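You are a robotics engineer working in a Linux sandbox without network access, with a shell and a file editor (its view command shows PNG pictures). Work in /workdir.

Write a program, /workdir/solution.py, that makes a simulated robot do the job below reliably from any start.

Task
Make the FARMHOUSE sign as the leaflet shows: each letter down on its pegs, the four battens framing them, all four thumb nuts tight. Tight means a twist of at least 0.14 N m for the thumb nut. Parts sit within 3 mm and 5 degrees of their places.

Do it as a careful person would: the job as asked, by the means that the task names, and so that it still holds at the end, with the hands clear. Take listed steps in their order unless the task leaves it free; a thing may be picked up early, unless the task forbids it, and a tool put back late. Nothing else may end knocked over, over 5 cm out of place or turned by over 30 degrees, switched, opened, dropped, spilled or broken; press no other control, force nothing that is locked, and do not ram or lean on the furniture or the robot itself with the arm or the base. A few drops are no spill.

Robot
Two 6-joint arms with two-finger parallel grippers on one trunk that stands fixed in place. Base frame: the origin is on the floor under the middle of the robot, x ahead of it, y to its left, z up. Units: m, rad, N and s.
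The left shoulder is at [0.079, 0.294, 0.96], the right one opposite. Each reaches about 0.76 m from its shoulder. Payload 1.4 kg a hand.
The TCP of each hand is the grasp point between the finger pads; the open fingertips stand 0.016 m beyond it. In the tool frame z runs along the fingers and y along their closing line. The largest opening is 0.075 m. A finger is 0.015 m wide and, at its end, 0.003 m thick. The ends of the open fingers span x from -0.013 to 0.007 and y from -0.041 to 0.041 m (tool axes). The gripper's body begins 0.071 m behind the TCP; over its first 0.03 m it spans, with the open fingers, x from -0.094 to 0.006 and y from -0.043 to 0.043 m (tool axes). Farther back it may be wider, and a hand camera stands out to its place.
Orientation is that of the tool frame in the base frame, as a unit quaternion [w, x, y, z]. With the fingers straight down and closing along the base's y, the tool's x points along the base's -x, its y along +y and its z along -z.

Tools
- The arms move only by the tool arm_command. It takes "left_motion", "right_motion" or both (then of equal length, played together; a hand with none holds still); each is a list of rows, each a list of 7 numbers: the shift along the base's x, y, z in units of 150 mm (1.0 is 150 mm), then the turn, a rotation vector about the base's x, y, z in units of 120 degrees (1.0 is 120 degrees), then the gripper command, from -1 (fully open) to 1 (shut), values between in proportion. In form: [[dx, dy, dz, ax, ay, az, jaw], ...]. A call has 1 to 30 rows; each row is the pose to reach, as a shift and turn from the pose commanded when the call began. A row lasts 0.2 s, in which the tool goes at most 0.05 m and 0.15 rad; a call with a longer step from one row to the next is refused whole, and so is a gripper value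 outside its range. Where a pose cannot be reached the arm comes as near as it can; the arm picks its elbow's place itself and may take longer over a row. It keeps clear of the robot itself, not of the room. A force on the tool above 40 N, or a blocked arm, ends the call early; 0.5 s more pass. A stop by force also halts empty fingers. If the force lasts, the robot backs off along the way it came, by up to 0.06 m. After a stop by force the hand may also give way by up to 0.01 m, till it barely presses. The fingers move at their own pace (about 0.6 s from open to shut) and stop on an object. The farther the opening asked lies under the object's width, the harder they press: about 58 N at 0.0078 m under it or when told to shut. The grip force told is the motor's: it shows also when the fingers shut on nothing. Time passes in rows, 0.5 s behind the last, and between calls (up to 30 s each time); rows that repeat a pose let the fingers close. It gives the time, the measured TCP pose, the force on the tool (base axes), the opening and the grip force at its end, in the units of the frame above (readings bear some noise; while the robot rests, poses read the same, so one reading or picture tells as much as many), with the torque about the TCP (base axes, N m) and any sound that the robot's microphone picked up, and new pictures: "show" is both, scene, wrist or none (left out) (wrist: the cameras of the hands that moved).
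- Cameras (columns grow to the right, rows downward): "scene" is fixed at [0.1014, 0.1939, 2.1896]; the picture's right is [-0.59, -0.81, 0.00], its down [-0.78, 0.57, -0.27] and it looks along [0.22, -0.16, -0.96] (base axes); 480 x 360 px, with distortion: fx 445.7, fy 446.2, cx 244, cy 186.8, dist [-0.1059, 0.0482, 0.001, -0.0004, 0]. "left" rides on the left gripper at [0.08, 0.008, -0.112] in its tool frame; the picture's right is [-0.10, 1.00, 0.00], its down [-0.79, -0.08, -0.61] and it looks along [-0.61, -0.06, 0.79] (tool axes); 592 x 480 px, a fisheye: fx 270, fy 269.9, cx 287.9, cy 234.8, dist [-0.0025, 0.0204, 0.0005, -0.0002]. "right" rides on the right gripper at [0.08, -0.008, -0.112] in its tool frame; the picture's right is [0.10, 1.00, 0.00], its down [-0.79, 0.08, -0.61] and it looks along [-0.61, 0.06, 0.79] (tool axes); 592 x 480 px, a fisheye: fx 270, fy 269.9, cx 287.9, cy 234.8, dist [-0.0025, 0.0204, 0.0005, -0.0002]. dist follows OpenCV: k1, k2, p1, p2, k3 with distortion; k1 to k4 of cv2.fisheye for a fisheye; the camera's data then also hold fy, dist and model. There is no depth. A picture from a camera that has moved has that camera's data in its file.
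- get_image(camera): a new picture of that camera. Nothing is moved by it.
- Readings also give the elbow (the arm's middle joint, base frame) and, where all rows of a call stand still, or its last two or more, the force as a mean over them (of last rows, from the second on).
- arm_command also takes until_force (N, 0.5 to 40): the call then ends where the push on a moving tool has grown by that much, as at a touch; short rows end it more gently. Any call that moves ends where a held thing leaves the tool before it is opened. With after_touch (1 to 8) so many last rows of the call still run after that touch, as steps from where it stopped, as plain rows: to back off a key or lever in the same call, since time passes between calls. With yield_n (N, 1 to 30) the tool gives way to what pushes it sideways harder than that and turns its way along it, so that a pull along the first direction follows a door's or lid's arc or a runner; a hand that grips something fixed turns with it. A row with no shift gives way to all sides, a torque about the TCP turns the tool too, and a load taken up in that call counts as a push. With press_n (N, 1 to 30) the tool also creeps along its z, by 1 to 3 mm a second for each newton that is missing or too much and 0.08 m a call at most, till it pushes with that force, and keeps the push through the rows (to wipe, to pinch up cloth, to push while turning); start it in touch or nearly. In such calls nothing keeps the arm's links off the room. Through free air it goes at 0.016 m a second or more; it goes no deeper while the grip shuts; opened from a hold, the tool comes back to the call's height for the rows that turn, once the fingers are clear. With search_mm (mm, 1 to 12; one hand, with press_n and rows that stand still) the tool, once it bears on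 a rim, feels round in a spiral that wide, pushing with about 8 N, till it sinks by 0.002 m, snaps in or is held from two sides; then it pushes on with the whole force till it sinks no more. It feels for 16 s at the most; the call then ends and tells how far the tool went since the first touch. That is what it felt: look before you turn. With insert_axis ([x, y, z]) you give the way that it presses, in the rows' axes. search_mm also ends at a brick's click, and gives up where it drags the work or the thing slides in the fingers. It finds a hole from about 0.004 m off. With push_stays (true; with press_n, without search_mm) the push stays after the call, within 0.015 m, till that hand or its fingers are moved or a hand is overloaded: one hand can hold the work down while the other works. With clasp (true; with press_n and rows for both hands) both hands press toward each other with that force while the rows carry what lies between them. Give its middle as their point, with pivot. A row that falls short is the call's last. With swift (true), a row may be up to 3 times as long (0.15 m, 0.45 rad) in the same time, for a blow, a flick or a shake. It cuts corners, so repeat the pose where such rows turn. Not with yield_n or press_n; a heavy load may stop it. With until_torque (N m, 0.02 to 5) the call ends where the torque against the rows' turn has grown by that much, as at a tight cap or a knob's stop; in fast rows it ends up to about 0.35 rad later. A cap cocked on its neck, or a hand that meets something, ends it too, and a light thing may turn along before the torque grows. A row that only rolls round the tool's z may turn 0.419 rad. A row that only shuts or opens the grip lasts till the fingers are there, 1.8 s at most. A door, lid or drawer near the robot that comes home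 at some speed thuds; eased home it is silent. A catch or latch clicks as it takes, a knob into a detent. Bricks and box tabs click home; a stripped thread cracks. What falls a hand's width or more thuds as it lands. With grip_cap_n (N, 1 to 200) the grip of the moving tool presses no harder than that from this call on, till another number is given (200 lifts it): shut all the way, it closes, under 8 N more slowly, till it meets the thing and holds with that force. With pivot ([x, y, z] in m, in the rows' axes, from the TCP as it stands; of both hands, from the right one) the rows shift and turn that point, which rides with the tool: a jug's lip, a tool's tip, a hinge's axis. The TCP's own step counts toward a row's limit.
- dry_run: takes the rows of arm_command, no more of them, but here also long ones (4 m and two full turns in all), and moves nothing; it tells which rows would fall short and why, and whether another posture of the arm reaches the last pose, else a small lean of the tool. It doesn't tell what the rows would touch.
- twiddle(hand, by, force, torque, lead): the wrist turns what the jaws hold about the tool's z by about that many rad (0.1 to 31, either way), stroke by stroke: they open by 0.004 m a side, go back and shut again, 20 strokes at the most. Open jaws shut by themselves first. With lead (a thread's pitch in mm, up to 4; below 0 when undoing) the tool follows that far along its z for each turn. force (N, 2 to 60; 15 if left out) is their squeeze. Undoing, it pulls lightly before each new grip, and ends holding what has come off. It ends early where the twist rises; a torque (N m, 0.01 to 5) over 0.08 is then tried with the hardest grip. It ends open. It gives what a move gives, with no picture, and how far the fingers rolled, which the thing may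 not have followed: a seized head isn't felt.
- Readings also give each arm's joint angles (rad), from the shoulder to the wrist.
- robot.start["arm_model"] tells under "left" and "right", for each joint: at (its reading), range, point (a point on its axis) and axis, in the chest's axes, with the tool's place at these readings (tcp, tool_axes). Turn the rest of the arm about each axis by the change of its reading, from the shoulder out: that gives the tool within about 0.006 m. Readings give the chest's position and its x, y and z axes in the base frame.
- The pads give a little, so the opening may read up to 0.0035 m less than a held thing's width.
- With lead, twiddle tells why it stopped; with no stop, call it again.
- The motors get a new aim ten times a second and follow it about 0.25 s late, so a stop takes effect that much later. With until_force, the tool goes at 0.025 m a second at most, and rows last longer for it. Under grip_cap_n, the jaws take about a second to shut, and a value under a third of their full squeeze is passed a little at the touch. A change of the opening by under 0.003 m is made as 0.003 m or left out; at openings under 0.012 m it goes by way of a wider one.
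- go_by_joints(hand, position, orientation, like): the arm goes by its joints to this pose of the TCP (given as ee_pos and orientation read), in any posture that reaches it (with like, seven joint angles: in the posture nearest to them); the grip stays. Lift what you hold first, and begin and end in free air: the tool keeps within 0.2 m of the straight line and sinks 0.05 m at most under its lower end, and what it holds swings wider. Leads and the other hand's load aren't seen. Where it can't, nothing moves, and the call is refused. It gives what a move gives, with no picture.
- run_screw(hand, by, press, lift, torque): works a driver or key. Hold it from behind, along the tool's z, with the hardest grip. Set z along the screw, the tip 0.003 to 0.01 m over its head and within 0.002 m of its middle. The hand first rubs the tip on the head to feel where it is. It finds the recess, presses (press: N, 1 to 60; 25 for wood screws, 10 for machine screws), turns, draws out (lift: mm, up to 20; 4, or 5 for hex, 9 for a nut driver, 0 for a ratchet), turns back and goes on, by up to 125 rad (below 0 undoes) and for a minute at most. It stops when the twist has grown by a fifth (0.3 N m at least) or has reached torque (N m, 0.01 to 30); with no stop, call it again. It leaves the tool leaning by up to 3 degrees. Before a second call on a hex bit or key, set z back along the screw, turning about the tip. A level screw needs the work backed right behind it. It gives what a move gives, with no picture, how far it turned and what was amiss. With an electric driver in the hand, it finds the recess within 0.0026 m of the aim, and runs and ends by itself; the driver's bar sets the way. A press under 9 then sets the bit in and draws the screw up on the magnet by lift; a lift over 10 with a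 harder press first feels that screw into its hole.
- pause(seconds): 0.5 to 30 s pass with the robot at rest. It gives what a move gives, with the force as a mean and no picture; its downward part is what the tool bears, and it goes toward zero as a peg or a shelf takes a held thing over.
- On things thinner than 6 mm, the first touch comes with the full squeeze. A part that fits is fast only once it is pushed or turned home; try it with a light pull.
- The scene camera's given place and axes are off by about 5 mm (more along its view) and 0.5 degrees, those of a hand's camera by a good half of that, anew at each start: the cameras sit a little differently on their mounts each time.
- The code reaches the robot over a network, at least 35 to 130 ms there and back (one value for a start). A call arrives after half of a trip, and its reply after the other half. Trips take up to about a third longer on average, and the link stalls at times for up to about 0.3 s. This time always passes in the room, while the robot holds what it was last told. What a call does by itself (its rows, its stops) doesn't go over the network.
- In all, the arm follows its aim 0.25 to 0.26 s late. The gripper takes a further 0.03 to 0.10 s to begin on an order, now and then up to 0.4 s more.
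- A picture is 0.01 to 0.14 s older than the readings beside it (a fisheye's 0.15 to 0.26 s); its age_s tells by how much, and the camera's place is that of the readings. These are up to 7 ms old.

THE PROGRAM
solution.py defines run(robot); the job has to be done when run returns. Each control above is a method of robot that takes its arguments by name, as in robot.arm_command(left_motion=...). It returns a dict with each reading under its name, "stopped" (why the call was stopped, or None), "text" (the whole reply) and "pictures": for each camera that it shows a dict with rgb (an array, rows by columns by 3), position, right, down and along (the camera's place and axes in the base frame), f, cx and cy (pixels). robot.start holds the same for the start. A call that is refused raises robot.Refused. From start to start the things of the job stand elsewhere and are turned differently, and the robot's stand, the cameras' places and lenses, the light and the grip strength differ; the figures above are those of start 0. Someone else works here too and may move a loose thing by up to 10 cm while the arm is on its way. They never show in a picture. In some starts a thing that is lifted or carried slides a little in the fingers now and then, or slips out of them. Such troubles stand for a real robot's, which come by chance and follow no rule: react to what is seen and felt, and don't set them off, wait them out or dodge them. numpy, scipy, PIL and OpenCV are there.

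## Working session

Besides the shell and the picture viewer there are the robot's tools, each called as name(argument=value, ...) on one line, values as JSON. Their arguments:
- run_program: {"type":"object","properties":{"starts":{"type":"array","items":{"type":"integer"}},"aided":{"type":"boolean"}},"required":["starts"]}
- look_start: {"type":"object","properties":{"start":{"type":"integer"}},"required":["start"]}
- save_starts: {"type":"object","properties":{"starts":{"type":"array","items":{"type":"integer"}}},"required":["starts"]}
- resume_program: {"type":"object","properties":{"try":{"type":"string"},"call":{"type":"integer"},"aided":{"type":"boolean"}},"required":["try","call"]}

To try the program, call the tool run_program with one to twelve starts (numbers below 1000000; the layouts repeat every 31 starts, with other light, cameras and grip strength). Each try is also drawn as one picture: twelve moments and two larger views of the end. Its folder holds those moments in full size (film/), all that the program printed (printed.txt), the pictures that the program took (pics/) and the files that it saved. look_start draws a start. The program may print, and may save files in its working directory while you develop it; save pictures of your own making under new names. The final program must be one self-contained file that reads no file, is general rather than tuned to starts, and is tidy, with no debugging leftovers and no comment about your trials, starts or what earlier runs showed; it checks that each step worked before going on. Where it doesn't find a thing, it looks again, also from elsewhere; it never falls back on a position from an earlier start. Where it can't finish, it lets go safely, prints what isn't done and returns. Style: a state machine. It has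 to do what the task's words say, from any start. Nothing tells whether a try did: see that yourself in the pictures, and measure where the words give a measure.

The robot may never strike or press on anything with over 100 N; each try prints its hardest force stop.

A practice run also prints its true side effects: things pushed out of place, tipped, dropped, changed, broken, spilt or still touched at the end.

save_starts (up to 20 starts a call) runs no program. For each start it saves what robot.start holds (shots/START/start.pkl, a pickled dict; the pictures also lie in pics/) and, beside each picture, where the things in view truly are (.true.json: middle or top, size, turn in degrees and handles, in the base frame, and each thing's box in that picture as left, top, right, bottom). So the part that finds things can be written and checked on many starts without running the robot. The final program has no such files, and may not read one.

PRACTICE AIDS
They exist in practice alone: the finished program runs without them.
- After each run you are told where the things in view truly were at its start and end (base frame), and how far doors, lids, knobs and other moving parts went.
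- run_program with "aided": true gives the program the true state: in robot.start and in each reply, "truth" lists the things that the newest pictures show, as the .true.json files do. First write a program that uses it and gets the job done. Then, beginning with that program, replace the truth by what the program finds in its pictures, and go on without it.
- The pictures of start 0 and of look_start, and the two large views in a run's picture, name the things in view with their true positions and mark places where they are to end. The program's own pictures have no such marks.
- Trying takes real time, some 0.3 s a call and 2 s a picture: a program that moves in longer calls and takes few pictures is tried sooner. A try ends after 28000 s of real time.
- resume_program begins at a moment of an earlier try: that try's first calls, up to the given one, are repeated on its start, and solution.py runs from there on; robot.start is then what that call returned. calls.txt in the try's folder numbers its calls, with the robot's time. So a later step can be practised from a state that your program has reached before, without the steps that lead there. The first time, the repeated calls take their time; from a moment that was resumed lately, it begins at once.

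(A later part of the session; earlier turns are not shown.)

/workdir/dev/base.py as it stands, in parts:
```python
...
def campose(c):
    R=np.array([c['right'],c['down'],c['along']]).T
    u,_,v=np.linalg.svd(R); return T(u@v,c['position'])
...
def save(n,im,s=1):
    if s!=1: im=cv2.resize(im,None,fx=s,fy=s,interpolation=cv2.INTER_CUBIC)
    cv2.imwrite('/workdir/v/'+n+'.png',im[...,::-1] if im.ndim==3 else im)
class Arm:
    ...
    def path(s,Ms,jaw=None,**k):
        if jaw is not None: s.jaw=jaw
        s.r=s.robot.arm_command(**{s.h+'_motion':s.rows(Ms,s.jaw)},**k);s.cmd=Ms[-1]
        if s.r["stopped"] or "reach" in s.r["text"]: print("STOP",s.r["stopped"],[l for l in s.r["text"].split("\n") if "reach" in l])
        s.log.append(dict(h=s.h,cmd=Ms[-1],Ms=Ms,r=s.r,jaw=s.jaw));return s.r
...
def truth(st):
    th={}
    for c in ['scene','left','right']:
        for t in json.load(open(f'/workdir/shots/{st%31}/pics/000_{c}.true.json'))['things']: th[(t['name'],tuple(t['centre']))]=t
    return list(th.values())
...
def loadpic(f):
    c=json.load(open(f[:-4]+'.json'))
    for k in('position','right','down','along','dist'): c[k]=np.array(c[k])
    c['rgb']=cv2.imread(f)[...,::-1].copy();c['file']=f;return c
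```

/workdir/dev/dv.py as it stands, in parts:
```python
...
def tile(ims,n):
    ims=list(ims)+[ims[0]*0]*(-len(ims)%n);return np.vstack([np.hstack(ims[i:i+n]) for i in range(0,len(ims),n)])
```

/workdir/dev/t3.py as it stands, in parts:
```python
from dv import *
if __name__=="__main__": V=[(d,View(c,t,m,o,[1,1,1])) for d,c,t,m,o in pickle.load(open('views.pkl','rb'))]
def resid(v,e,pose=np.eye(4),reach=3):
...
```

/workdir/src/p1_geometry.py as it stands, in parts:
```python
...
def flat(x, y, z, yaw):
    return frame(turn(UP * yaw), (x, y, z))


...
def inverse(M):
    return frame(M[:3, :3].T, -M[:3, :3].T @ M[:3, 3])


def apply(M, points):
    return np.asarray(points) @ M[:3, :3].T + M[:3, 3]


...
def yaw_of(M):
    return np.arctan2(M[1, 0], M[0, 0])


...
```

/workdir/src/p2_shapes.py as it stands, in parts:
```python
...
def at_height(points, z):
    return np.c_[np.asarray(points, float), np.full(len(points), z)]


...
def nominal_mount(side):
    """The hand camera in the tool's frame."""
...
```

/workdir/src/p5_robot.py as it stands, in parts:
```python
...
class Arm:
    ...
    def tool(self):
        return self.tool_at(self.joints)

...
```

```bash
cd /workdir; cat src/p5_robot.py; cat solution.py; cat dev/dv.py dev/rec.py
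```

```text
# ---------------------------------------------------------------- where the arms truly are

PLAY = np.array([6, 29, 19, 23, 19, 16]) * 1e-3
BACKLASH = np.array([3.2, 2, 0.5, 3, 3.4, 3.2]) * 1e-3
FLEX = np.array([0, 32, 0, 94, 88, 0]) * 1e-3
STIFFNESS = np.array([80, 80, 80, 10, 10, 10.0])
MODEL_DOUBT = np.diag(np.square([0.8 * MM] * 3 + [0.003] * 3))
FULL_OPENING = 0.075


class Calibration:
    """A Kalman filter over the board's pose and, for each arm, the errors of its readings.

    An arm has six numbers each for joint offsets, the tool's seat, backlash and flex.
    """

    def __init__(self):
        arm = np.r_[np.zeros(12), BACKLASH, FLEX]
        doubt = np.r_[[0.02] * 3, [0.06] * 3, [1.5 * MM] * 3, [0.006] * 3, [0.001] * 6, [0.02] * 6]
        self.state = np.r_[0.45, 0, 0.748, -np.pi / 2, arm, arm]
        self.covariance = np.diag(np.square(np.r_[0.2, 0.2, 0.01, 0.3, doubt, doubt]))

    @staticmethod
    def place(side):
        start = 4 + 24 * SIDES.index(side)
        return slice(start, start + 24)

    @property
    def board(self):
        return flat(*self.state[:4])

    @staticmethod
    def weight_levers(side, q):
        M, J = forward(side, q, True)
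        centre = M[:3, :3] @ [-0.044, 0, -0.1]
        return -(J[:3] + np.cross(J[3:].T, centre).T)[2]

    def terms(self, side):
        return self.state[self.place(side)].reshape(4, 6)

    def true_joints(self, side, q, way):
        offsets, _, backlash, flex = self.terms(side)
        return q + offsets - backlash * way + flex * self.weight_levers(side, q + offsets)

    def read_joints(self, side, q, way):
        offsets, _, backlash, flex = self.terms(side)
        return q - offsets + backlash * way - flex * self.weight_levers(side, q)

    def predict(self, side, q, way):
        """The tool's pose, and how its pose against the board changes with the state."""
        true = self.true_joints(side, q, way)
        M, J = forward(side, true, True)
        M = M @ small(self.terms(side)[1])
        to_tool = np.kron(np.eye(2), M[:3, :3].T)
        J = to_tool @ J
        H = np.zeros((6, len(self.state)))
        H[:3, :3] = -M[:3, :3].T
        H[:, 3] = -to_tool @ np.r_[np.cross(UP, M[:3, 3] - self.state[:3]), UP]
        H[:, self.place(side)] = np.c_[J, np.eye(6), -J * way, J * self.weight_levers(side, true)]
        return M, H

    def doubt(self, side, q, way):
        H = self.predict(side, q, way)[1]
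        return H @ self.covariance @ H.T + MODEL_DOUBT

    def loosen_board(self, amount):
        self.covariance[[0, 1, 3], [0, 1, 3]] += np.square([amount, amount, amount / 0.3])

    def update(self, side, q, way, on_board, information):
        """Takes in the tool's pose as it was seen in the board's frame."""
        noise = np.linalg.inv(information + np.eye(6)) + MODEL_DOUBT
        before = self.state.copy()
        for _ in range(3):
            M, H = self.predict(side, q, way)
            surprise = six(inverse(M) @ self.board @ on_board) + H @ (self.state - before)
            gain = self.covariance @ H.T @ np.linalg.inv(H @ self.covariance @ H.T + noise)
            self.state = before + gain @ surprise
        self.covariance -= gain @ H @ self.covariance
        self.covariance = (self.covariance + self.covariance.T) / 2
        drifting = np.arange(6) + self.place(side).start
        self.covariance[drifting, drifting] += 0.0002 ** 2
        self.loosen_board(0.05 * MM)


class Arm:
    """One arm. Friction holds each joint back by its play, so commands lead the joint by as much."""

    def __init__(self, side, calibration, reply):
        self.side, self.calibration = side, calibration
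        self.mount, self.gains = None, None
        self.play = {1: PLAY.copy(), -1: PLAY.copy()}
        self.read(reply)
        self.command = self.q.copy()
        self.jaw = -1.0
        self.in_step = False

    def read(self, reply):
        q = np.array(reply[self.side + "_joint angles"])[[0, 1, 3, 4, 5, 6]] - np.array([0, 0, 1, 1, 1, 0]) * np.pi / 2
        self.q = q * ([-1, 1, 1, 1, 1, 1] if self.side == "left" else [1, 1, 1, 1, -1, -1])
        self.opening = reply[self.side + "_opening"]

    @property
    def way(self):
        return np.tanh(2 * (self.command - self.q) / PLAY)

    @property
    def joints(self):
        return self.calibration.true_joints(self.side, self.q, self.way)

    @property
    def seat(self):
        return small(self.calibration.terms(self.side)[1])

    @property
    def tool(self):
        return self.tool_at(self.joints)

    def tool_at(self, joints):
        return forward(self.side, joints) @ self.seat

    def joints_for(self, tool):
        return backward(self.side, tool @ inverse(self.seat))

    def room(self, joints):
        """How far the joints keep from their ends, in radians."""
        q = joints - self.calibration.terms(self.side)[0]
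        return min((q - JOINT_LOW - PLAY).min(), (JOINT_HIGH - PLAY - q).min())

    def commands_for(self, path, push=None):
        """Commands that take the true joints along a path; push is a force to add at its end."""
        aim, command, commands = self.joints, self.command, []
        self.last_way = np.zeros(6)
        for joints in path:
            way = np.sign(joints - aim) * (np.abs(joints - aim) > 0.001)
            lead = np.where(way > 0, self.play[1], -self.play[-1])
            command = np.where(way != 0, self.calibration.read_joints(self.side, joints, way) + lead, command)
            aim = np.where(way != 0, joints, aim)
            self.last_way = np.where(way != 0, way, self.last_way)
            commands.append(np.clip(command, JOINT_LOW - [0, 0, 0.08, 0, 0, 0], JOINT_HIGH))
        if push is not None:
            extra = forward(self.side, path[-1], True)[1][:3].T @ push / STIFFNESS
            commands += [np.clip(commands[-1] + share * extra, JOINT_LOW, JOINT_HIGH) for share in (0.33, 0.67, 1)]
        return commands

    def learn_play(self, before):
        lead = self.command - self.q
        for way in (1, -1):
            sure = (self.last_way == way) & (way * (self.q - before) > 0.004)
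            seen = np.clip(way * lead, 0.3 * PLAY, 2 * PLAY)
            self.play[way] = np.where(sure, 0.6 * self.play[way] + 0.4 * seen, self.play[way])


class Trouble(Exception):
    """A step did not work."""


class Body:
    """The robot: moves the arms along paths of true joint angles and takes pictures."""

    def __init__(self, robot):
        self.robot = robot
        self.calibration = Calibration()
        self.arms = {side: Arm(side, self.calibration, robot.start) for side in SIDES}

    def read(self, reply):
        for arm in self.arms.values():
            arm.read(reply)
        return reply

    def take_command(self, arm):
        """Rows count from the commanded pose, which only a move by joints states outright."""
        M = forward(arm.side, np.clip(arm.q, JOINT_LOW, JOINT_HIGH))
        for rise in (0.01, 0.04):
            goal = shift(z=rise) @ M
            try:
                self.robot.go_by_joints(hand=arm.side, position=goal[:3, 3].tolist(), orientation=quaternion(goal[:3, :3]))
            except self.robot.Refused:
                continue
            arm.command, arm.in_step = backward(arm.side, goal), True
            break
        self.read(self.robot.pause(seconds=0.5))

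    @staticmethod
    def rows(arm, commands, jaw):
        origin = forward(arm.side, arm.command)
        poses = [forward(arm.side, command) for command in commands]
        return [[*((M[:3, 3] - origin[:3, 3]) / 0.15).tolist(),
                 *(turn_vector(M[:3, :3] @ origin[:3, :3].T) / (120 * DEG)).tolist(), float(jaw)] for M in poses]

    def send(self, commands, **options):
        """Plays equally long lists of joint commands, by arm; says whether all rows ran."""
        steps = {arm: [arm.command] for arm in commands}
        for index in range(len(next(iter(commands.values())))):
            size = 0
            for arm, own in commands.items():
                A, B = forward(arm.side, steps[arm][-1]), forward(arm.side, own[index])
                size = max(size, norm(B[:3, 3] - A[:3, 3]) / 0.045, norm(six(inverse(A) @ B)[3:]) / 0.135)
            for arm, own in commands.items():
                steps[arm] += list(np.linspace(steps[arm][-1], own[index], int(size) + 2)[1:])
        for first in range(1, len(next(iter(steps.values()))), 30):
            batch = {arm: own[first:first + 30] for arm, own in steps.items()}
            motions = {arm.side + "_motion": self.rows(arm, own, arm.jaw) for arm, own in batch.items()}
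            reply = self.read(self.robot.arm_command(**motions, **options))
            short = bool(reply["stopped"]) or "short" in reply["text"]
            for arm, own in batch.items():
                arm.command = arm.q.copy() if short else own[-1]
                arm.in_step &= not short
            if short:
                return False
        return True

    def follow(self, paths, push=None, free=True):
        """Takes arms along paths of true joint angles, together, and lets them come to rest."""
        before = {arm: arm.q for arm in paths}
        commands = {arm: arm.commands_for(path, push) for arm, path in paths.items()}
        length = max(map(len, commands.values())) + 2
        done = self.send({arm: own + own[-1:] * (length - len(own)) for arm, own in commands.items()})
        if done and free and push is None:
            for arm in paths:
                arm.learn_play(before[arm])
        return done

    def move(self, goals, step=0.012, **options):
        """Moves tools, by arm, straight to their poses."""
        starts = {arm: arm.tool for arm in goals}
        size = max(max(norm(goals[arm][:3, 3] - M[:3, 3]), 0.3 * norm(six(inverse(M) @ goals[arm])[3:]))
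                   for arm, M in starts.items())
        shares = np.linspace(0, 1, int(size / step) + 2)[1:]
        return self.follow({arm: [arm.joints_for(between(M, goals[arm], share)) for share in shares]
                            for arm, M in starts.items()}, **options)

    def jaws(self, openings, **options):
        for arm, opening in openings.items():
            arm.jaw = float(np.clip(1 - 2 * opening / FULL_OPENING, -1, 1))
        return self.send({arm: [arm.command] * 3 for arm in openings}, **options)

    def look(self, arm):
        picture = self.robot.get_image(camera=arm.side)["pictures"][arm.side]
        if arm.mount is None:
            self.find_fingers(arm, picture)
        return View(picture, arm.tool, arm.mount, arm.opening, np.ones(3) if arm.gains is None else arm.gains)

    @staticmethod
    def find_fingers(arm, picture):
        """Takes the camera's place on the hand from the outline of the fingers."""
        mount = nominal_mount(arm.side)
        view = View(picture, np.eye(4), mount, arm.opening, np.ones(3))
        prior = np.diag(1 / np.square([5 * MM] * 3 + [1e-5] * 3))
        fit = view.align(finger_edges(arm.opening), inverse(mount), prior, (14, 8, 4, 2, 2))
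        arm.mount = inverse(fit.pose) if fit.share > 0.6 else mount


import sys; sys.path.insert(0,'/workdir/dev')
from dv import *
from rec import Rec
def run(robot):
    robot=Rec(robot);b=Body(robot);cal=b.calibration;log=[];rng=np.random.default_rng(1)
    def see(arm,tag,goal=None):
        v=b.look(arm);d=cal.doubt(arm.side,arm.q,arm.way)
        if np.sqrt(d[3,3]+d[4,4]+d[5,5])>0.03:
            B=find_board(v,cal.state[2])
            if B is None: print('no board');return
            if arm.gains is None: arm.gains=colour_gains(v,B)
            v.tool=cal.board@inverse(B)@v.tool;d=MODEL_DOUBT*100
        f=fit_board(v,cal.board,d*4,(8,5,3,2,2));on=inverse(cal.board)@f.pose
        e=six(inverse(arm.tool)@f.pose)
        log.append(dict(tag=tag,side=arm.side,q=arm.q,cmd=arm.command,way=arm.way,on=on,tool=arm.tool,goal=goal,board=cal.board,share=f.share,count=f.count,info=f.information,call=robot.n,play=dict(arm.play),joints=arm.joints,mount=arm.mount))
        if tag=='cal': print(arm.side,round(f.share,2),f.count,(e*1000).round(1))
        if f.share>0.6 and f.count>100: cal.update(arm.side,arm.q,arm.way,on,f.information)
        return f.pose
    try:
        L,R=b.arms['left'],b.arms['right']
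        for a in(L,R): b.take_command(a)
        b.move({R:frame(pointing(0),(0.33,-0.35,0.95))},0.04)
        for a,s in((L,1),(R,-1)):
            for yaw,p,at in((0,0,(.40,.12,.93)),(-50,10,(.42,.2,.87)),(30,20,(.48,.05,.85)),(-90,0,(.45,.1,.85))):
                b.move({a:frame(pointing(s*yaw*DEG,p*DEG),np.array(at)*[1,s,1])},0.04);see(a,'cal')
            for k in range(4):
                tgt=cal.board@frame(pointing(np.pi/2+(0,0,-s*np.pi/2,0)[k],(10,25,5,15)[k]*DEG),(-s*(.06,.12,.18,.24)[k],0,0.032))
                b.move({a:shift(z=.04)@tgt},0.04)
                g=shift(z=.01)@tgt;b.move({a:g});M=see(a,'hover',g)
                for i in range(4):
                    g=tgt@inverse(M)@a.tool;b.move({a:g},0.006);M=see(a,'servo%d'%i,tgt)
                g=shift(z=-.006)@tgt@inverse(M)@a.tool;b.move({a:g},0.003);M=see(a,'down',shift(z=-.006)@tgt)
                b.move({a:shift(z=.04)@tgt})
            b.move({a:frame(pointing(0),(0.33,s*0.35,0.95))},0.04)
        print(cal.state[:4]);print((cal.state[4:].reshape(8,6)*1000).round(1))
    finally:
        pickle.dump((log,robot.calls),open('log.pkl','wb'))
import glob,pickle,json,sys,time
for _f in sorted(glob.glob('/workdir/src/p[0-9]*.py')): exec(compile(open(_f).read(),_f,'exec'))
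from base import save,gam,loadpic,truth,campose
np.set_printoptions(precision=4,suppress=True,linewidth=170)
def draw(view,items,s=2,crop=None,g=0.7):
    im=cv2.resize(gam(np.asarray(view.lens['rgb']),g),None,fx=s,fy=s,interpolation=cv2.INTER_CUBIC)
    for pts,col in items:
        for u in view.pixels(pts):
            if abs(u).max()<2000: cv2.circle(im,tuple((((u+.5)*s-.5)*4).round().astype(int)),3,col,-1,cv2.LINE_AA,2)
    if crop is not None:
        u=view.pixels(np.asarray(crop[0],float));im=cv2.getRectSubPix(im,crop[1],(float(u[0]*s),float(u[1]*s)))
    return im
def tile(ims,n):
    ims=list(ims)+[ims[0]*0]*(-len(ims)%n);return np.vstack([np.hstack(ims[i:i+n]) for i in range(0,len(ims),n)])
import pickle,numpy as np
class Rec:
    """wraps the robot and keeps the replies"""
    def __init__(s,robot): s._r=robot;s.start=robot.start;s.Refused=robot.Refused;s.calls=[];s.n=0
    def __getattr__(s,name):
        f=getattr(s._r,name)
        def g(**k):
            s.n+=1;r=f(**k);s.last=r
            s.calls.append((s.n,name,k,{a:b for a,b in r.items() if a!='pictures'}))
            for c in r.get('pictures',{}).values(): c['call']=s.n
            return r
        return g
```

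```bash
cd /workdir; cat dev/base.py | head -100; ls runs shots v | head -150; cat runs/010_start0/printed.txt | head -60; head -c 2500 runs/010_start0/calls.txt
```

```text
import numpy as np, cv2, pickle, json, glob, os, time
from scipy.spatial.transform import Rotation as Rot
np.set_printoptions(precision=4,suppress=True,linewidth=170)
def quat(q): return Rot.from_quat([q[1],q[2],q[3],q[0]]).as_matrix()
def rot(v): return cv2.Rodrigues(np.asarray(v,float))[0]
def logr(R): return Rot.from_matrix(R).as_rotvec()
def T(R=None,p=None):
    M=np.eye(4)
    if R is not None: M[:3,:3]=R
    if p is not None: M[:3,3]=p
    return M
def inv(M): return T(M[:3,:3].T,-M[:3,:3].T@M[:3,3])
def app(M,P): return np.asarray(P)@M[:3,:3].T+M[:3,3]
DOWN=np.diag([-1.,1,-1])
D=np.radians
def ori(yaw=0,pitch=0,roll=0): return rot([0,0,D(yaw)])@rot([0,-D(pitch),0])@rot([D(roll),0,0])@DOWN
AX=np.array([[0,0,1.],[0,1,0],[0,1,0],[0,1,0],[1,0,0],[0,0,1]])
PT=np.array([[0.06,0,0],[0.08,0,0],[0.08,0,0.264],[0.325,0,0.324],[0.325,0,0.25],[0.325,0,0.25]])
TCP0=T(DOWN,[0.281,0,0.0837])
def base(h): return np.array([0,0.3 if h=='left' else -0.3,0.96])
def fk(h,q,jac=False):
    M=T(None,base(h));ax=[];pt=[]
    for j in range(6):
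        ax.append(M[:3,:3]@AX[j]);pt.append(app(M,PT[j]))
        R=rot(AX[j]*q[j]);M=M@T(R,PT[j]-R@PT[j])
    M=M@TCP0
    if jac:
        ax=np.array(ax);return M,np.vstack([np.cross(ax,M[:3,3]-np.array(pt)).T,ax.T])
    return M
def ik(h,M):
    R=M[:3,:3]@DOWN; W=M[:3,3]-base(h)+R@(PT[5]-TCP0[:3,3])
    q1=np.arctan2(W[1],W[0]-0.06); r=np.hypot(W[1],W[0]-0.06)
    Q=rot([0,0,-q1])@R
    phi=np.arctan2(Q[0,2],Q[2,2]); q5=-np.arcsin(Q[1,2]); q6=np.arctan2(Q[1,0],Q[1,1])
    x=r-0.02+0.074*np.sin(phi); z=W[2]+0.074*np.cos(phi)
    a=0.264;b=np.hypot(.245,.06);d=np.hypot(x,z)
    if d>a+b: return None
    q2=np.arctan2(x,z)-np.arccos((a*a+d*d-b*b)/(2*a*d))
    q3=np.pi-np.arccos((a*a+b*b-d*d)/(2*a*b))-np.arctan2(.245,.06)
    return np.array([q1,q2,q3,phi-q2-q3,q5,q6])
def joints(h,r):
    q=np.array(r[h+'_joint angles'])[[0,1,3,4,5,6]]-np.array([0,0,1,1,1,0])*np.pi/2
    return q*(np.array([-1,1,1,1,1,1]) if h=='left' else np.array([1,1,1,1,-1,-1]))
def pose(h,r): return T(quat(r[h+'_orientation']),r[h+'_ee_pos'])
def campose(c):
    R=np.array([c['right'],c['down'],c['along']]).T
    u,_,v=np.linalg.svd(R); return T(u@v,c['position'])
def proj(c,P):
    P=np.asarray(P,float);k=c['dist']
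    if c['model']=='fisheye':
        r=np.hypot(P[...,0],P[...,1])+1e-12;t=np.arctan2(r,P[...,2]);t2=t*t
        s=t*(1+t2*(k[0]+t2*(k[1]+t2*(k[2]+t2*k[3]))))/r
        x,y=P[...,0]*s,P[...,1]*s
    else:
        a,b=P[...,0]/P[...,2],P[...,1]/P[...,2];r2=a*a+b*b;s=1+r2*(k[0]+r2*(k[1]+r2*k[4]))
        x=a*s+2*k[2]*a*b+k[3]*(r2+2*a*a);y=b*s+k[2]*(r2+2*b*b)+2*k[3]*a*b
    return np.stack([x*c['f']+c['cx'],y*c['fy']+c['cy']],-1)
def rays(c,uv):
    uv=np.asarray(uv,float);k=c['dist']
    x=(uv[...,0]-c['cx'])/c['f'];y=(uv[...,1]-c['cy'])/c['fy'];r=np.hypot(x,y)+1e-12;t=r.copy()
    for _ in range(8):
        t2=t*t;t=r/(1+t2*(k[0]+t2*(k[1]+t2*(k[2]+t2*k[3]))))
    return np.stack([x/r*np.sin(t),y/r*np.sin(t),np.cos(t)],-1)
def ortho(c,C,O,x0,x1,y0,y1,res=0.0005,z=0,img=None):
    """view of plane z of frame O; columns along O's x, rows along -y"""
    X,Y=np.meshgrid(np.arange(x0,x1,res),np.arange(y1,y0,-res))
    uv=proj(c,app(inv(C)@O,np.stack([X,Y,np.full_like(X,z)],-1))).astype(np.float32)
    return cv2.remap(c['rgb'] if img is None else img,uv[...,0],uv[...,1],cv2.INTER_CUBIC)
def save(n,im,s=1):
    if s!=1: im=cv2.resize(im,None,fx=s,fy=s,interpolation=cv2.INTER_CUBIC)
    cv2.imwrite('/workdir/v/'+n+'.png',im[...,::-1] if im.ndim==3 else im)
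class Arm:
    def __init__(s,robot,h,log):
        s.robot=robot;s.h=h;s.cmd=pose(h,robot.start);s.jaw=-1;s.log=log;s.r=robot.start
    def rows(s,Ms,jaw):
        return [[float(x) for x in(*((M[:3,3]-s.cmd[:3,3])/0.15),*(logr(M[:3,:3]@s.cmd[:3,:3].T)/D(120)),jaw)] for M in Ms]
    def path(s,Ms,jaw=None,**k):
        if jaw is not None: s.jaw=jaw
        s.r=s.robot.arm_command(**{s.h+'_motion':s.rows(Ms,s.jaw)},**k);s.cmd=Ms[-1]
        if s.r["stopped"] or "reach" in s.r["text"]: print("STOP",s.r["stopped"],[l for l in s.r["text"].split("\n") if "reach" in l])
        s.log.append(dict(h=s.h,cmd=Ms[-1],Ms=Ms,r=s.r,jaw=s.jaw));return s.r
    def go(s,M,jaw=None,hold=0,**k):
        if ik(s.h,M) is None: print('no ik',M[:3,3]);return
        dp=M[:3,3]-s.cmd[:3,3];rv=logr(M[:3,:3]@s.cmd[:3,:3].T)
        n=int(max(1,np.ceil(np.linalg.norm(dp)/0.04),np.ceil(np.linalg.norm(rv)/0.14)))
        Ms=[T(rot(rv*i/n)@s.cmd[:3,:3],s.cmd[:3,3]+dp*i/n) for i in range(1,n+1)]
        return s.path(Ms+[M]*hold,jaw,**k)
def truth(st):
    th={}
    for c in ['scene','left','right']:
        for t in json.load(open(f'/workdir/shots/{st%31}/pics/000_{c}.true.json'))['things']: th[(t['name'],tuple(t['centre']))]=t
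    return list(th.values())
def gam(x,g=0.6): return (255*(x/255.)**g).astype(np.uint8)
def loadpic(f):
    c=json.load(open(f[:-4]+'.json'))
    for k in('position','right','down','along','dist'): c[k]=np.array(c[k])
    c['rgb']=cv2.imread(f)[...,::-1].copy();c['file']=f;return c
runs:
002_start1
004_start0
005_start0
005_start3
006_start15
006_start17
006_start2
006_start24
007_start10
007_start14
007_start15
007_start18
007_start24
007_start25
008_start10
009_start0
010_start0
010_start4

shots:
0
1
10
11
12
13
14
15
16
17
18
19
2
20
21
22
23
24
25
26
27
28
29
3
30
4
5
6
7
8
9

v:
a.png
all0.png
all1.png
all2.png
b.png
dist.png
h1.png
h2.png
h3.png
h3left.png
h3right.png
s0_left.png
s0_right.png
s0_scene.png
s1.png
s2.png
s4.png
t10.png
t3.png
t5.png
t7.png
t8.png
left 0.96 1143 [-28.1  79.   -4.4   4.6 -78.9 -55.5]
left 0.95 408 [-4.   3.6  0.1 12.9  3.6 -0.2]
left 0.89 541 [-1.3 -1.4  0.7 -9.8 13.2  6.3]
left 0.97 536 [-0.2  1.3 -1.  16.9  5.7  0. ]
right 0.94 1124 [-10.1   0.9  -5.8 -24.  -41.8 -42.7]
right 0.91 611 [  0.1   0.1  -0.1 -15.4  -2.7  -4.1]
right 0.91 810 [ -0.7  -1.3   1.6   8.3  -3.  -10.8]
right 0.93 567 [  1.4  -3.8  -0.3 -11.5  12.7   1.1]
[ 0.4208 -0.0894  0.7472 -1.5876]
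[[-23.  -19.9  -4.1 -33.1  23.5  57.8]
 [  0.6   0.3   0.6   3.   -3.4  -0.8]
 [  2.5   1.2   1.    2.2   2.9   2. ]
 [  0.   40.8  -2.8  93.2  94.2  -0. ]
 [-20.3 -28.9  12.  -12.1  13.7  44.7]
 [  0.2   0.1   0.2  -9.5 -13.    0.3]
 [  3.4   1.7   0.7   2.3   3.2   2.4]
 [  0.   51.1  -1.6 103.9  81.   -0. ]]
1 0.8 s go_by_joints
2 1.9 s pause
3 2.8 s go_by_joints
4 3.9 s pause
5 6.4 s arm_command
6 8.0 s arm_command
7 8.1 s get_image
8 10.9 s arm_command
9 11.0 s get_image
10 14.5 s arm_command
11 14.6 s get_image
12 19.5 s arm_command
13 19.6 s get_image
14 23.5 s arm_command
15 25.2 s arm_command
16 25.3 s get_image
17 26.8 s arm_command
18 26.9 s get_image
19 28.4 s arm_command
20 28.5 s get_image
21 29.8 s arm_command
22 29.9 s get_image
23 31.2 s arm_command
24 31.4 s get_image
25 33.0 s arm_command
26 33.1 s get_image
27 35.2 s arm_command
28 36.9 s arm_command
29 38.5 s arm_command
30 38.7 s get_image
31 40.1 s arm_command
32 40.3 s get_image
33 41.6 s arm_command
34 41.7 s get_image
35 43.0 s arm_command
36 43.1 s get_image
37 44.4 s arm_command
38 44.5 s get_image
39 46.2 s arm_command
40 46.3 s get_image
41 48.4 s arm_command
42 52.0 s arm_command
43 53.6 s arm_command
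44 53.8 s get_image
45 55.3 s arm_command
46 55.4 s get_image
47 56.6 s arm_command
48 56.8 s get_image
49 58.1 s arm_command
50 58.2 s get_image
51 59.4 s arm_command
52 59.5 s get_image
53 61.0 s arm_command
54 61.2 s get_image
55 63.0 s arm_command
56 66.7 s arm_command
57 68.3 s arm_command
58 68.5 s get_image
59 70.0 s arm_command
60 70.1 s get_image
61 71.4 s arm_command
62 71.5 s get_image
63 73.0 s arm_command
64 73.1 s get_image
65 74.4 s arm_command
66 74.5 s get_image
67 76.2 s arm_command
68 76.3 s get_image
69 78.2 s arm_command
70 80.7 s arm_command
71 83.3 s arm_command
72 83.5 s get_image
73 86.2 s arm_command
74 86.3 s get_image
75 89.8 s arm_command
76 89.9 s get_image
77 94.8 s arm_command
78 94.9 s get_image
79 98.8 s arm_command
80 100.5 s arm_command
81 100.6 s get_image
82 102.0 s arm_command
83 102.2 s get_image
84 103.5 s arm_command
85 103.6 s get_image
86 104.9 s arm_command
87 105.0 s get_image
88 106.3 s arm_command
89 106.4 s get_image
90 108.1 s arm_command
91 108.2 s get_image
92 110.1 s arm_command
93 111.8 s arm_command
94 113.4 s arm_command
95 113.5 s get_image
96 115.0 s arm_command
97 115.2 s get_image
98 116.5 s arm_command
99 116.6 s get_image
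100 117.8 s arm_command
101 118.0 s get_image
102 119.2 s arm_command
103 119.4 s get_image
104 121.0 s arm_command
105 121.2 s get_image
106 123.0 s arm_command
107 126.9 s arm_command
108 128.5 s arm_command
109 128.6 s get_image
110 130.1 s arm_command
111 130.2 s get_image
112 131.5 s arm_command
113 131.6 s get_image
114 132.9 s arm_command
115 133.0 s get_image
116 134.3 s arm_command
117 134.4 s get_
```

View /workdir/start0/pics/000_scene.png

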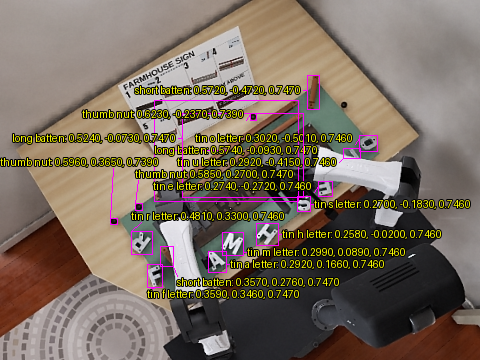

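```bash
cd /workdir; python3 - <<'E'
import sys;sys.path.insert(0,'dev')
from dv import *
for t in truth(0): print({k:v for k,v in t.items() if k!='box'})
E
python3 -c "
import pickle;d=pickle.load(open('/workdir/dev/startposes.pkl','rb'));print(type(d),len(d));print(list(d.items())[0] if isinstance(d,dict) else d[0])"; cat dev/t10.py dev/t6.py
```

```text
{'name': 'short batten', 'centre': [0.357, 0.276, 0.747], 'size': [0.134, 0.02, 0.018], 'yaw': -176.0, 'tilt': 0, 'foot_top_z': [0.738, 0.756]}
{'name': 'tin f letter', 'centre': [0.359, 0.346, 0.747], 'size': [0.043, 0.058, 0.016], 'yaw': -106.0, 'tilt': 19, 'foot_top_z': [0.73, 0.764]}
{'name': 'tin a letter', 'centre': [0.292, 0.166, 0.746], 'size': [0.048, 0.058, 0.016], 'yaw': -94.0, 'tilt': 0, 'foot_top_z': [0.738, 0.754]}
{'name': 'long batten', 'centre': [0.574, -0.093, 0.747], 'size': [0.6, 0.02, 0.018], 'yaw': -90.0, 'tilt': 0, 'foot_top_z': [0.738, 0.756]}
{'name': 'tin r letter', 'centre': [0.481, 0.33, 0.746], 'size': [0.046, 0.058, 0.016], 'yaw': 19.0, 'tilt': 0, 'foot_top_z': [0.738, 0.754]}
{'name': 'tin h letter', 'centre': [0.258, -0.02, 0.746], 'size': [0.046, 0.058, 0.016], 'yaw': -164.0, 'tilt': 0, 'foot_top_z': [0.738, 0.754]}
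{'name': 'short batten', 'centre': [0.572, -0.472, 0.747], 'size': [0.134, 0.02, 0.018], 'yaw': -47.0, 'tilt': 0, 'foot_top_z': [0.738, 0.756]}
{'name': 'tin o letter', 'centre': [0.302, -0.501, 0.746], 'size': [0.046, 0.058, 0.016], 'yaw': -9.0, 'tilt': 0, 'foot_top_z': [0.738, 0.754]}
{'name': 'tin u letter', 'centre': [0.292, -0.415, 0.746], 'size': [0.046, 0.058, 0.016], 'yaw': -93.0, 'tilt': 0, 'foot_top_z': [0.738, 0.754]}
{'name': 'long batten', 'centre': [0.524, -0.073, 0.747], 'size': [0.6, 0.02, 0.018], 'yaw': -90.0, 'tilt': 0, 'foot_top_z': [0.738, 0.756]}
{'name': 'tin s letter', 'centre': [0.27, -0.183, 0.746], 'size': [0.046, 0.058, 0.016], 'yaw': -122.0, 'tilt': 0, 'foot_top_z': [0.738, 0.754]}
{'name': 'tin e letter', 'centre': [0.274, -0.272, 0.746], 'size': [0.043, 0.058, 0.016], 'yaw': 67.0, 'tilt': 0, 'foot_top_z': [0.738, 0.754]}
{'name': 'tin m letter', 'centre': [0.299, 0.089, 0.746], 'size': [0.05, 0.058, 0.016], 'yaw': -152.0, 'tilt': 0, 'foot_top_z': [0.738, 0.754]}
{'name': 'thumb nut', 'centre': [0.585, 0.27, 0.747], 'size': [0.022, 0.022, 0.018], 'yaw': 115.0, 'tilt': 0, 'foot_top_z': [0.738, 0.756]}
{'name': 'thumb nut', 'centre': [0.623, -0.237, 0.739], 'size': [0.022, 0.022, 0.018], 'yaw': 11.0, 'tilt': 0, 'foot_top_z': [0.73, 0.748]}
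{'name': 'thumb nut', 'centre': [0.596, 0.365, 0.739], 'size': [0.022, 0.022, 0.018], 'yaw': -70.0, 'tilt': 0, 'foot_top_z': [0.73, 0.748]}
<class 'dict'> 62
((0, 'left'), (array([[ 0.04227567, -0.99896306,  0.01689895, -0.26648416],
       [-0.99694395, -0.04106603,  0.06645556, -0.07380642],
       [-0.06569268, -0.01965676, -0.99764627,  0.20582894],
       [ 0.        ,  0.        ,  0.        ,  1.        ]]), array([1.01192594, 1.        , 0.99332032])))
from dv import *
SP=pickle.load(open('startposes.pkl','rb'));ims=[]
for st in range(31):
  o=[]
  for h in SIDES:
    c=loadpic(f'../shots/{st}/pics/000_{h}.png');tool,g=SP[st,h];v=View(c,tool,nominal_mount(h),0.075,g);t=time.time();it=[];ar=v.eye[:2]+[0,.1]
    S=list(find_battens(v,SHORT,-.01,ar,.35,np.arange(0,180,4)*DEG));t1=time.time()
    Lg=list(find_battens(v,LONG,-.01,ar,.35,np.arange(-12,12.1,1.5)*DEG));t2=time.time()
    N=list(find_nuts(v,-.01,ar,.35));t3=time.time()
    for n,F,sh in(('S',S,SHORT),('L',Lg,LONG),('N',N,None)):
        for f in F:
            o.append('%s%.2f(%d,%d,%d)'%(n,f.share,*(f.pose[:3,3]*1000)));e=v.visible_edges(sh.edges if sh else nut_edges(apply(inverse(f.pose),v.eye)),f.pose);it.append((apply(f.pose,e[::2,:3]),(0,0,255) if sh else (255,0,0)))
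    if st%5==0: ims.append(draw(v,it,1)[40:300])
    o.append('|')
  if st%3==0: print(st,*o,'%.1f %.1f %.1f'%(t1-t,t2-t1,t3-t2))
save('t10',tile(ims[:12],3))
from dv import *
from t3 import resid,rls
V=pickle.load(open('views.pkl','rb'));L=pickle.load(open('letters.pkl','rb'))
for n in WORD:
    S=LETTERS[n];A=[];R=[];W=[];sh=[];rms=[]
    loops=[np.array(l,float)*MM for l in S.loops];verts=np.vstack(loops);nv=len(verts)
    seg=[];k=0
    for l in loops: seg+=[(k+i,k+(i+1)%len(l)) for i in range(len(l))];k+=len(l)
    for i,m,P,share,g in L:
        if m!=n or share<0.8 or tilt_of(P)>6*DEG: continue
        d,c,t,mo,o=V[i];v=View(c,t,mo,o,g)
        if norm(v.eye-P[:3,3])>0.22: continue
        P0=flat(P[0,3],P[1,3],-0.0025,yaw_of(P));f=v.fit(S.edges,P0,[.005,.005,.0003,.002,.002,.1],(3,2,2))
        if f.count<0.7*len(S.edges): continue
        e=v.visible_edges(S.edges,f.pose);r,J,w=resid(v,e,f.pose,2.5);a=np.zeros((len(e),2*nv+6));sh.append(f.share);rms.append(np.median(abs(r)))
        for j,p in enumerate(e[:,:2]):
            dh=norm(S.holes-p,axis=1)
            if dh.min()<3.1*MM:
                h=dh.argmin();a[j,2*nv+2*h:2*nv+2*h+2]=J[j,:2];a[j,-2]=J[j,:2]@unit(p-S.holes[h])
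            else:
                ds=[(lambda s:(norm(verts[x]+s*(verts[y]-verts[x])-p),s,x,y))(np.clip((p-verts[x])@(verts[y]-verts[x])/norm(verts[y]-verts[x])**2,0,1)) for x,y in seg];_,s,x,y=min(ds)
                a[j,2*x:2*x+2]=J[j,:2]*(1-s);a[j,2*y:2*y+2]=J[j,:2]*s
        A.append(a);R.append(r-np.median(r));W.append(w)
    if not A: print(n,'none');continue
    reg=np.eye(2*nv+6)*1000
    x=rls(np.vstack(A+[reg]),np.concatenate(R+[np.zeros(len(reg))]),np.concatenate(W+[np.ones(len(reg))]))*1000
    print(n,len(A),np.mean(sh).round(2),np.mean(rms).round(2),'holes',(S.holes.ravel()*1000+x[2*nv:2*nv+4]).round(1),'dia',round(6+2*x[-2],1),'max',abs(x[:2*nv]).max().round(2))
    if n=='S': h=nv//2;y=verts*1000+x[:2*nv].reshape(-1,2);print(((y[:h]-y[h:])/2).round(1).tolist(),((y[:h]+y[h:])/2).std(0))
    elif abs(x[:2*nv]).max()>0.45: print([(tuple((verts[j]*1000).round(1).tolist()),x[2*j:2*j+2].round(1).tolist()) for j in range(nv) if abs(x[2*j:2*j+2]).max()>0.4])
```

```bash
cd /workdir; cat > dev/lay.py <<'E'
from dv import *
SP=pickle.load(open('/workdir/dev/startposes.pkl','rb'))
def layout(st):
    """board pose and parts in the base frame from the truth"""
    Bs=[]
    for h in SIDES:
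        c=loadpic(f'/workdir/shots/{st}/pics/000_{h}.png');tool,g=SP[st,h]
        Bs.append(campose(c)@inverse(tool@nominal_mount(h)))
    T=truth(st);L=[t for t in T if t['name']=='long batten']
    x=np.mean([B[0,3] for B in Bs]);y=np.mean([B[1,3] for B in Bs]);yaw=np.mean([yaw_of(B) for B in Bs])
    return flat(x,y,0.748,yaw),T
if __name__=='__main__':
    ims=[]
    for st in range(31):
        B,T=layout(st);s=520
        im=np.full((360,640,3),255,np.uint8)
        def px(P): P=np.asarray(P);return np.int32(np.c_[320-P[:,1]*s-20,360-(P[:,0]-0.13)*s])
        def poly(P,c,th=1): cv2.polylines(im,[px(P)],True,c,th)
        poly(apply(B@MAT_PLACE,at_height(MAT.outline,0)),(0,160,0));poly(apply(B,at_height(BOARD.outline,0)),(90,60,20))
        for t in T:
            M=flat(*t['centre'],t['yaw']*DEG);n=t['name']
            if 'letter' in n: sh=LETTERS[n[4].upper()];c=(0,0,200)
            elif 'short' in n: sh=SHORT;c=(220,100,0)
            elif 'long' in n: sh=LONG;c=(220,100,0)
            elif 'nut' in n: sh=NUT;c=(0,0,0)
            else: continue
            poly(apply(M,at_height(sh.outline,0)),c if t['tilt']<3 else (255,0,255),1 if t['tilt']<3 else 2)
        for sd in SIDES:
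            o=SHOULDER[sd]+[0.06,0,0];a=np.linspace(-np.pi/2,np.pi/2,60)
            cv2.polylines(im,[px(o+0.49*np.c_[np.cos(a),np.sin(a),0*a])],False,(170,170,170),1)
        cv2.putText(im,str(st),(5,20),0,0.7,(0,0,0),2);ims.append(im)
    save('lay0',tile(ims[:12],3));save('lay1',tile(ims[12:24],3));save('lay2',tile(ims[24:],3))
E
cd dev; python3 lay.py
```

```text
(no output)
```

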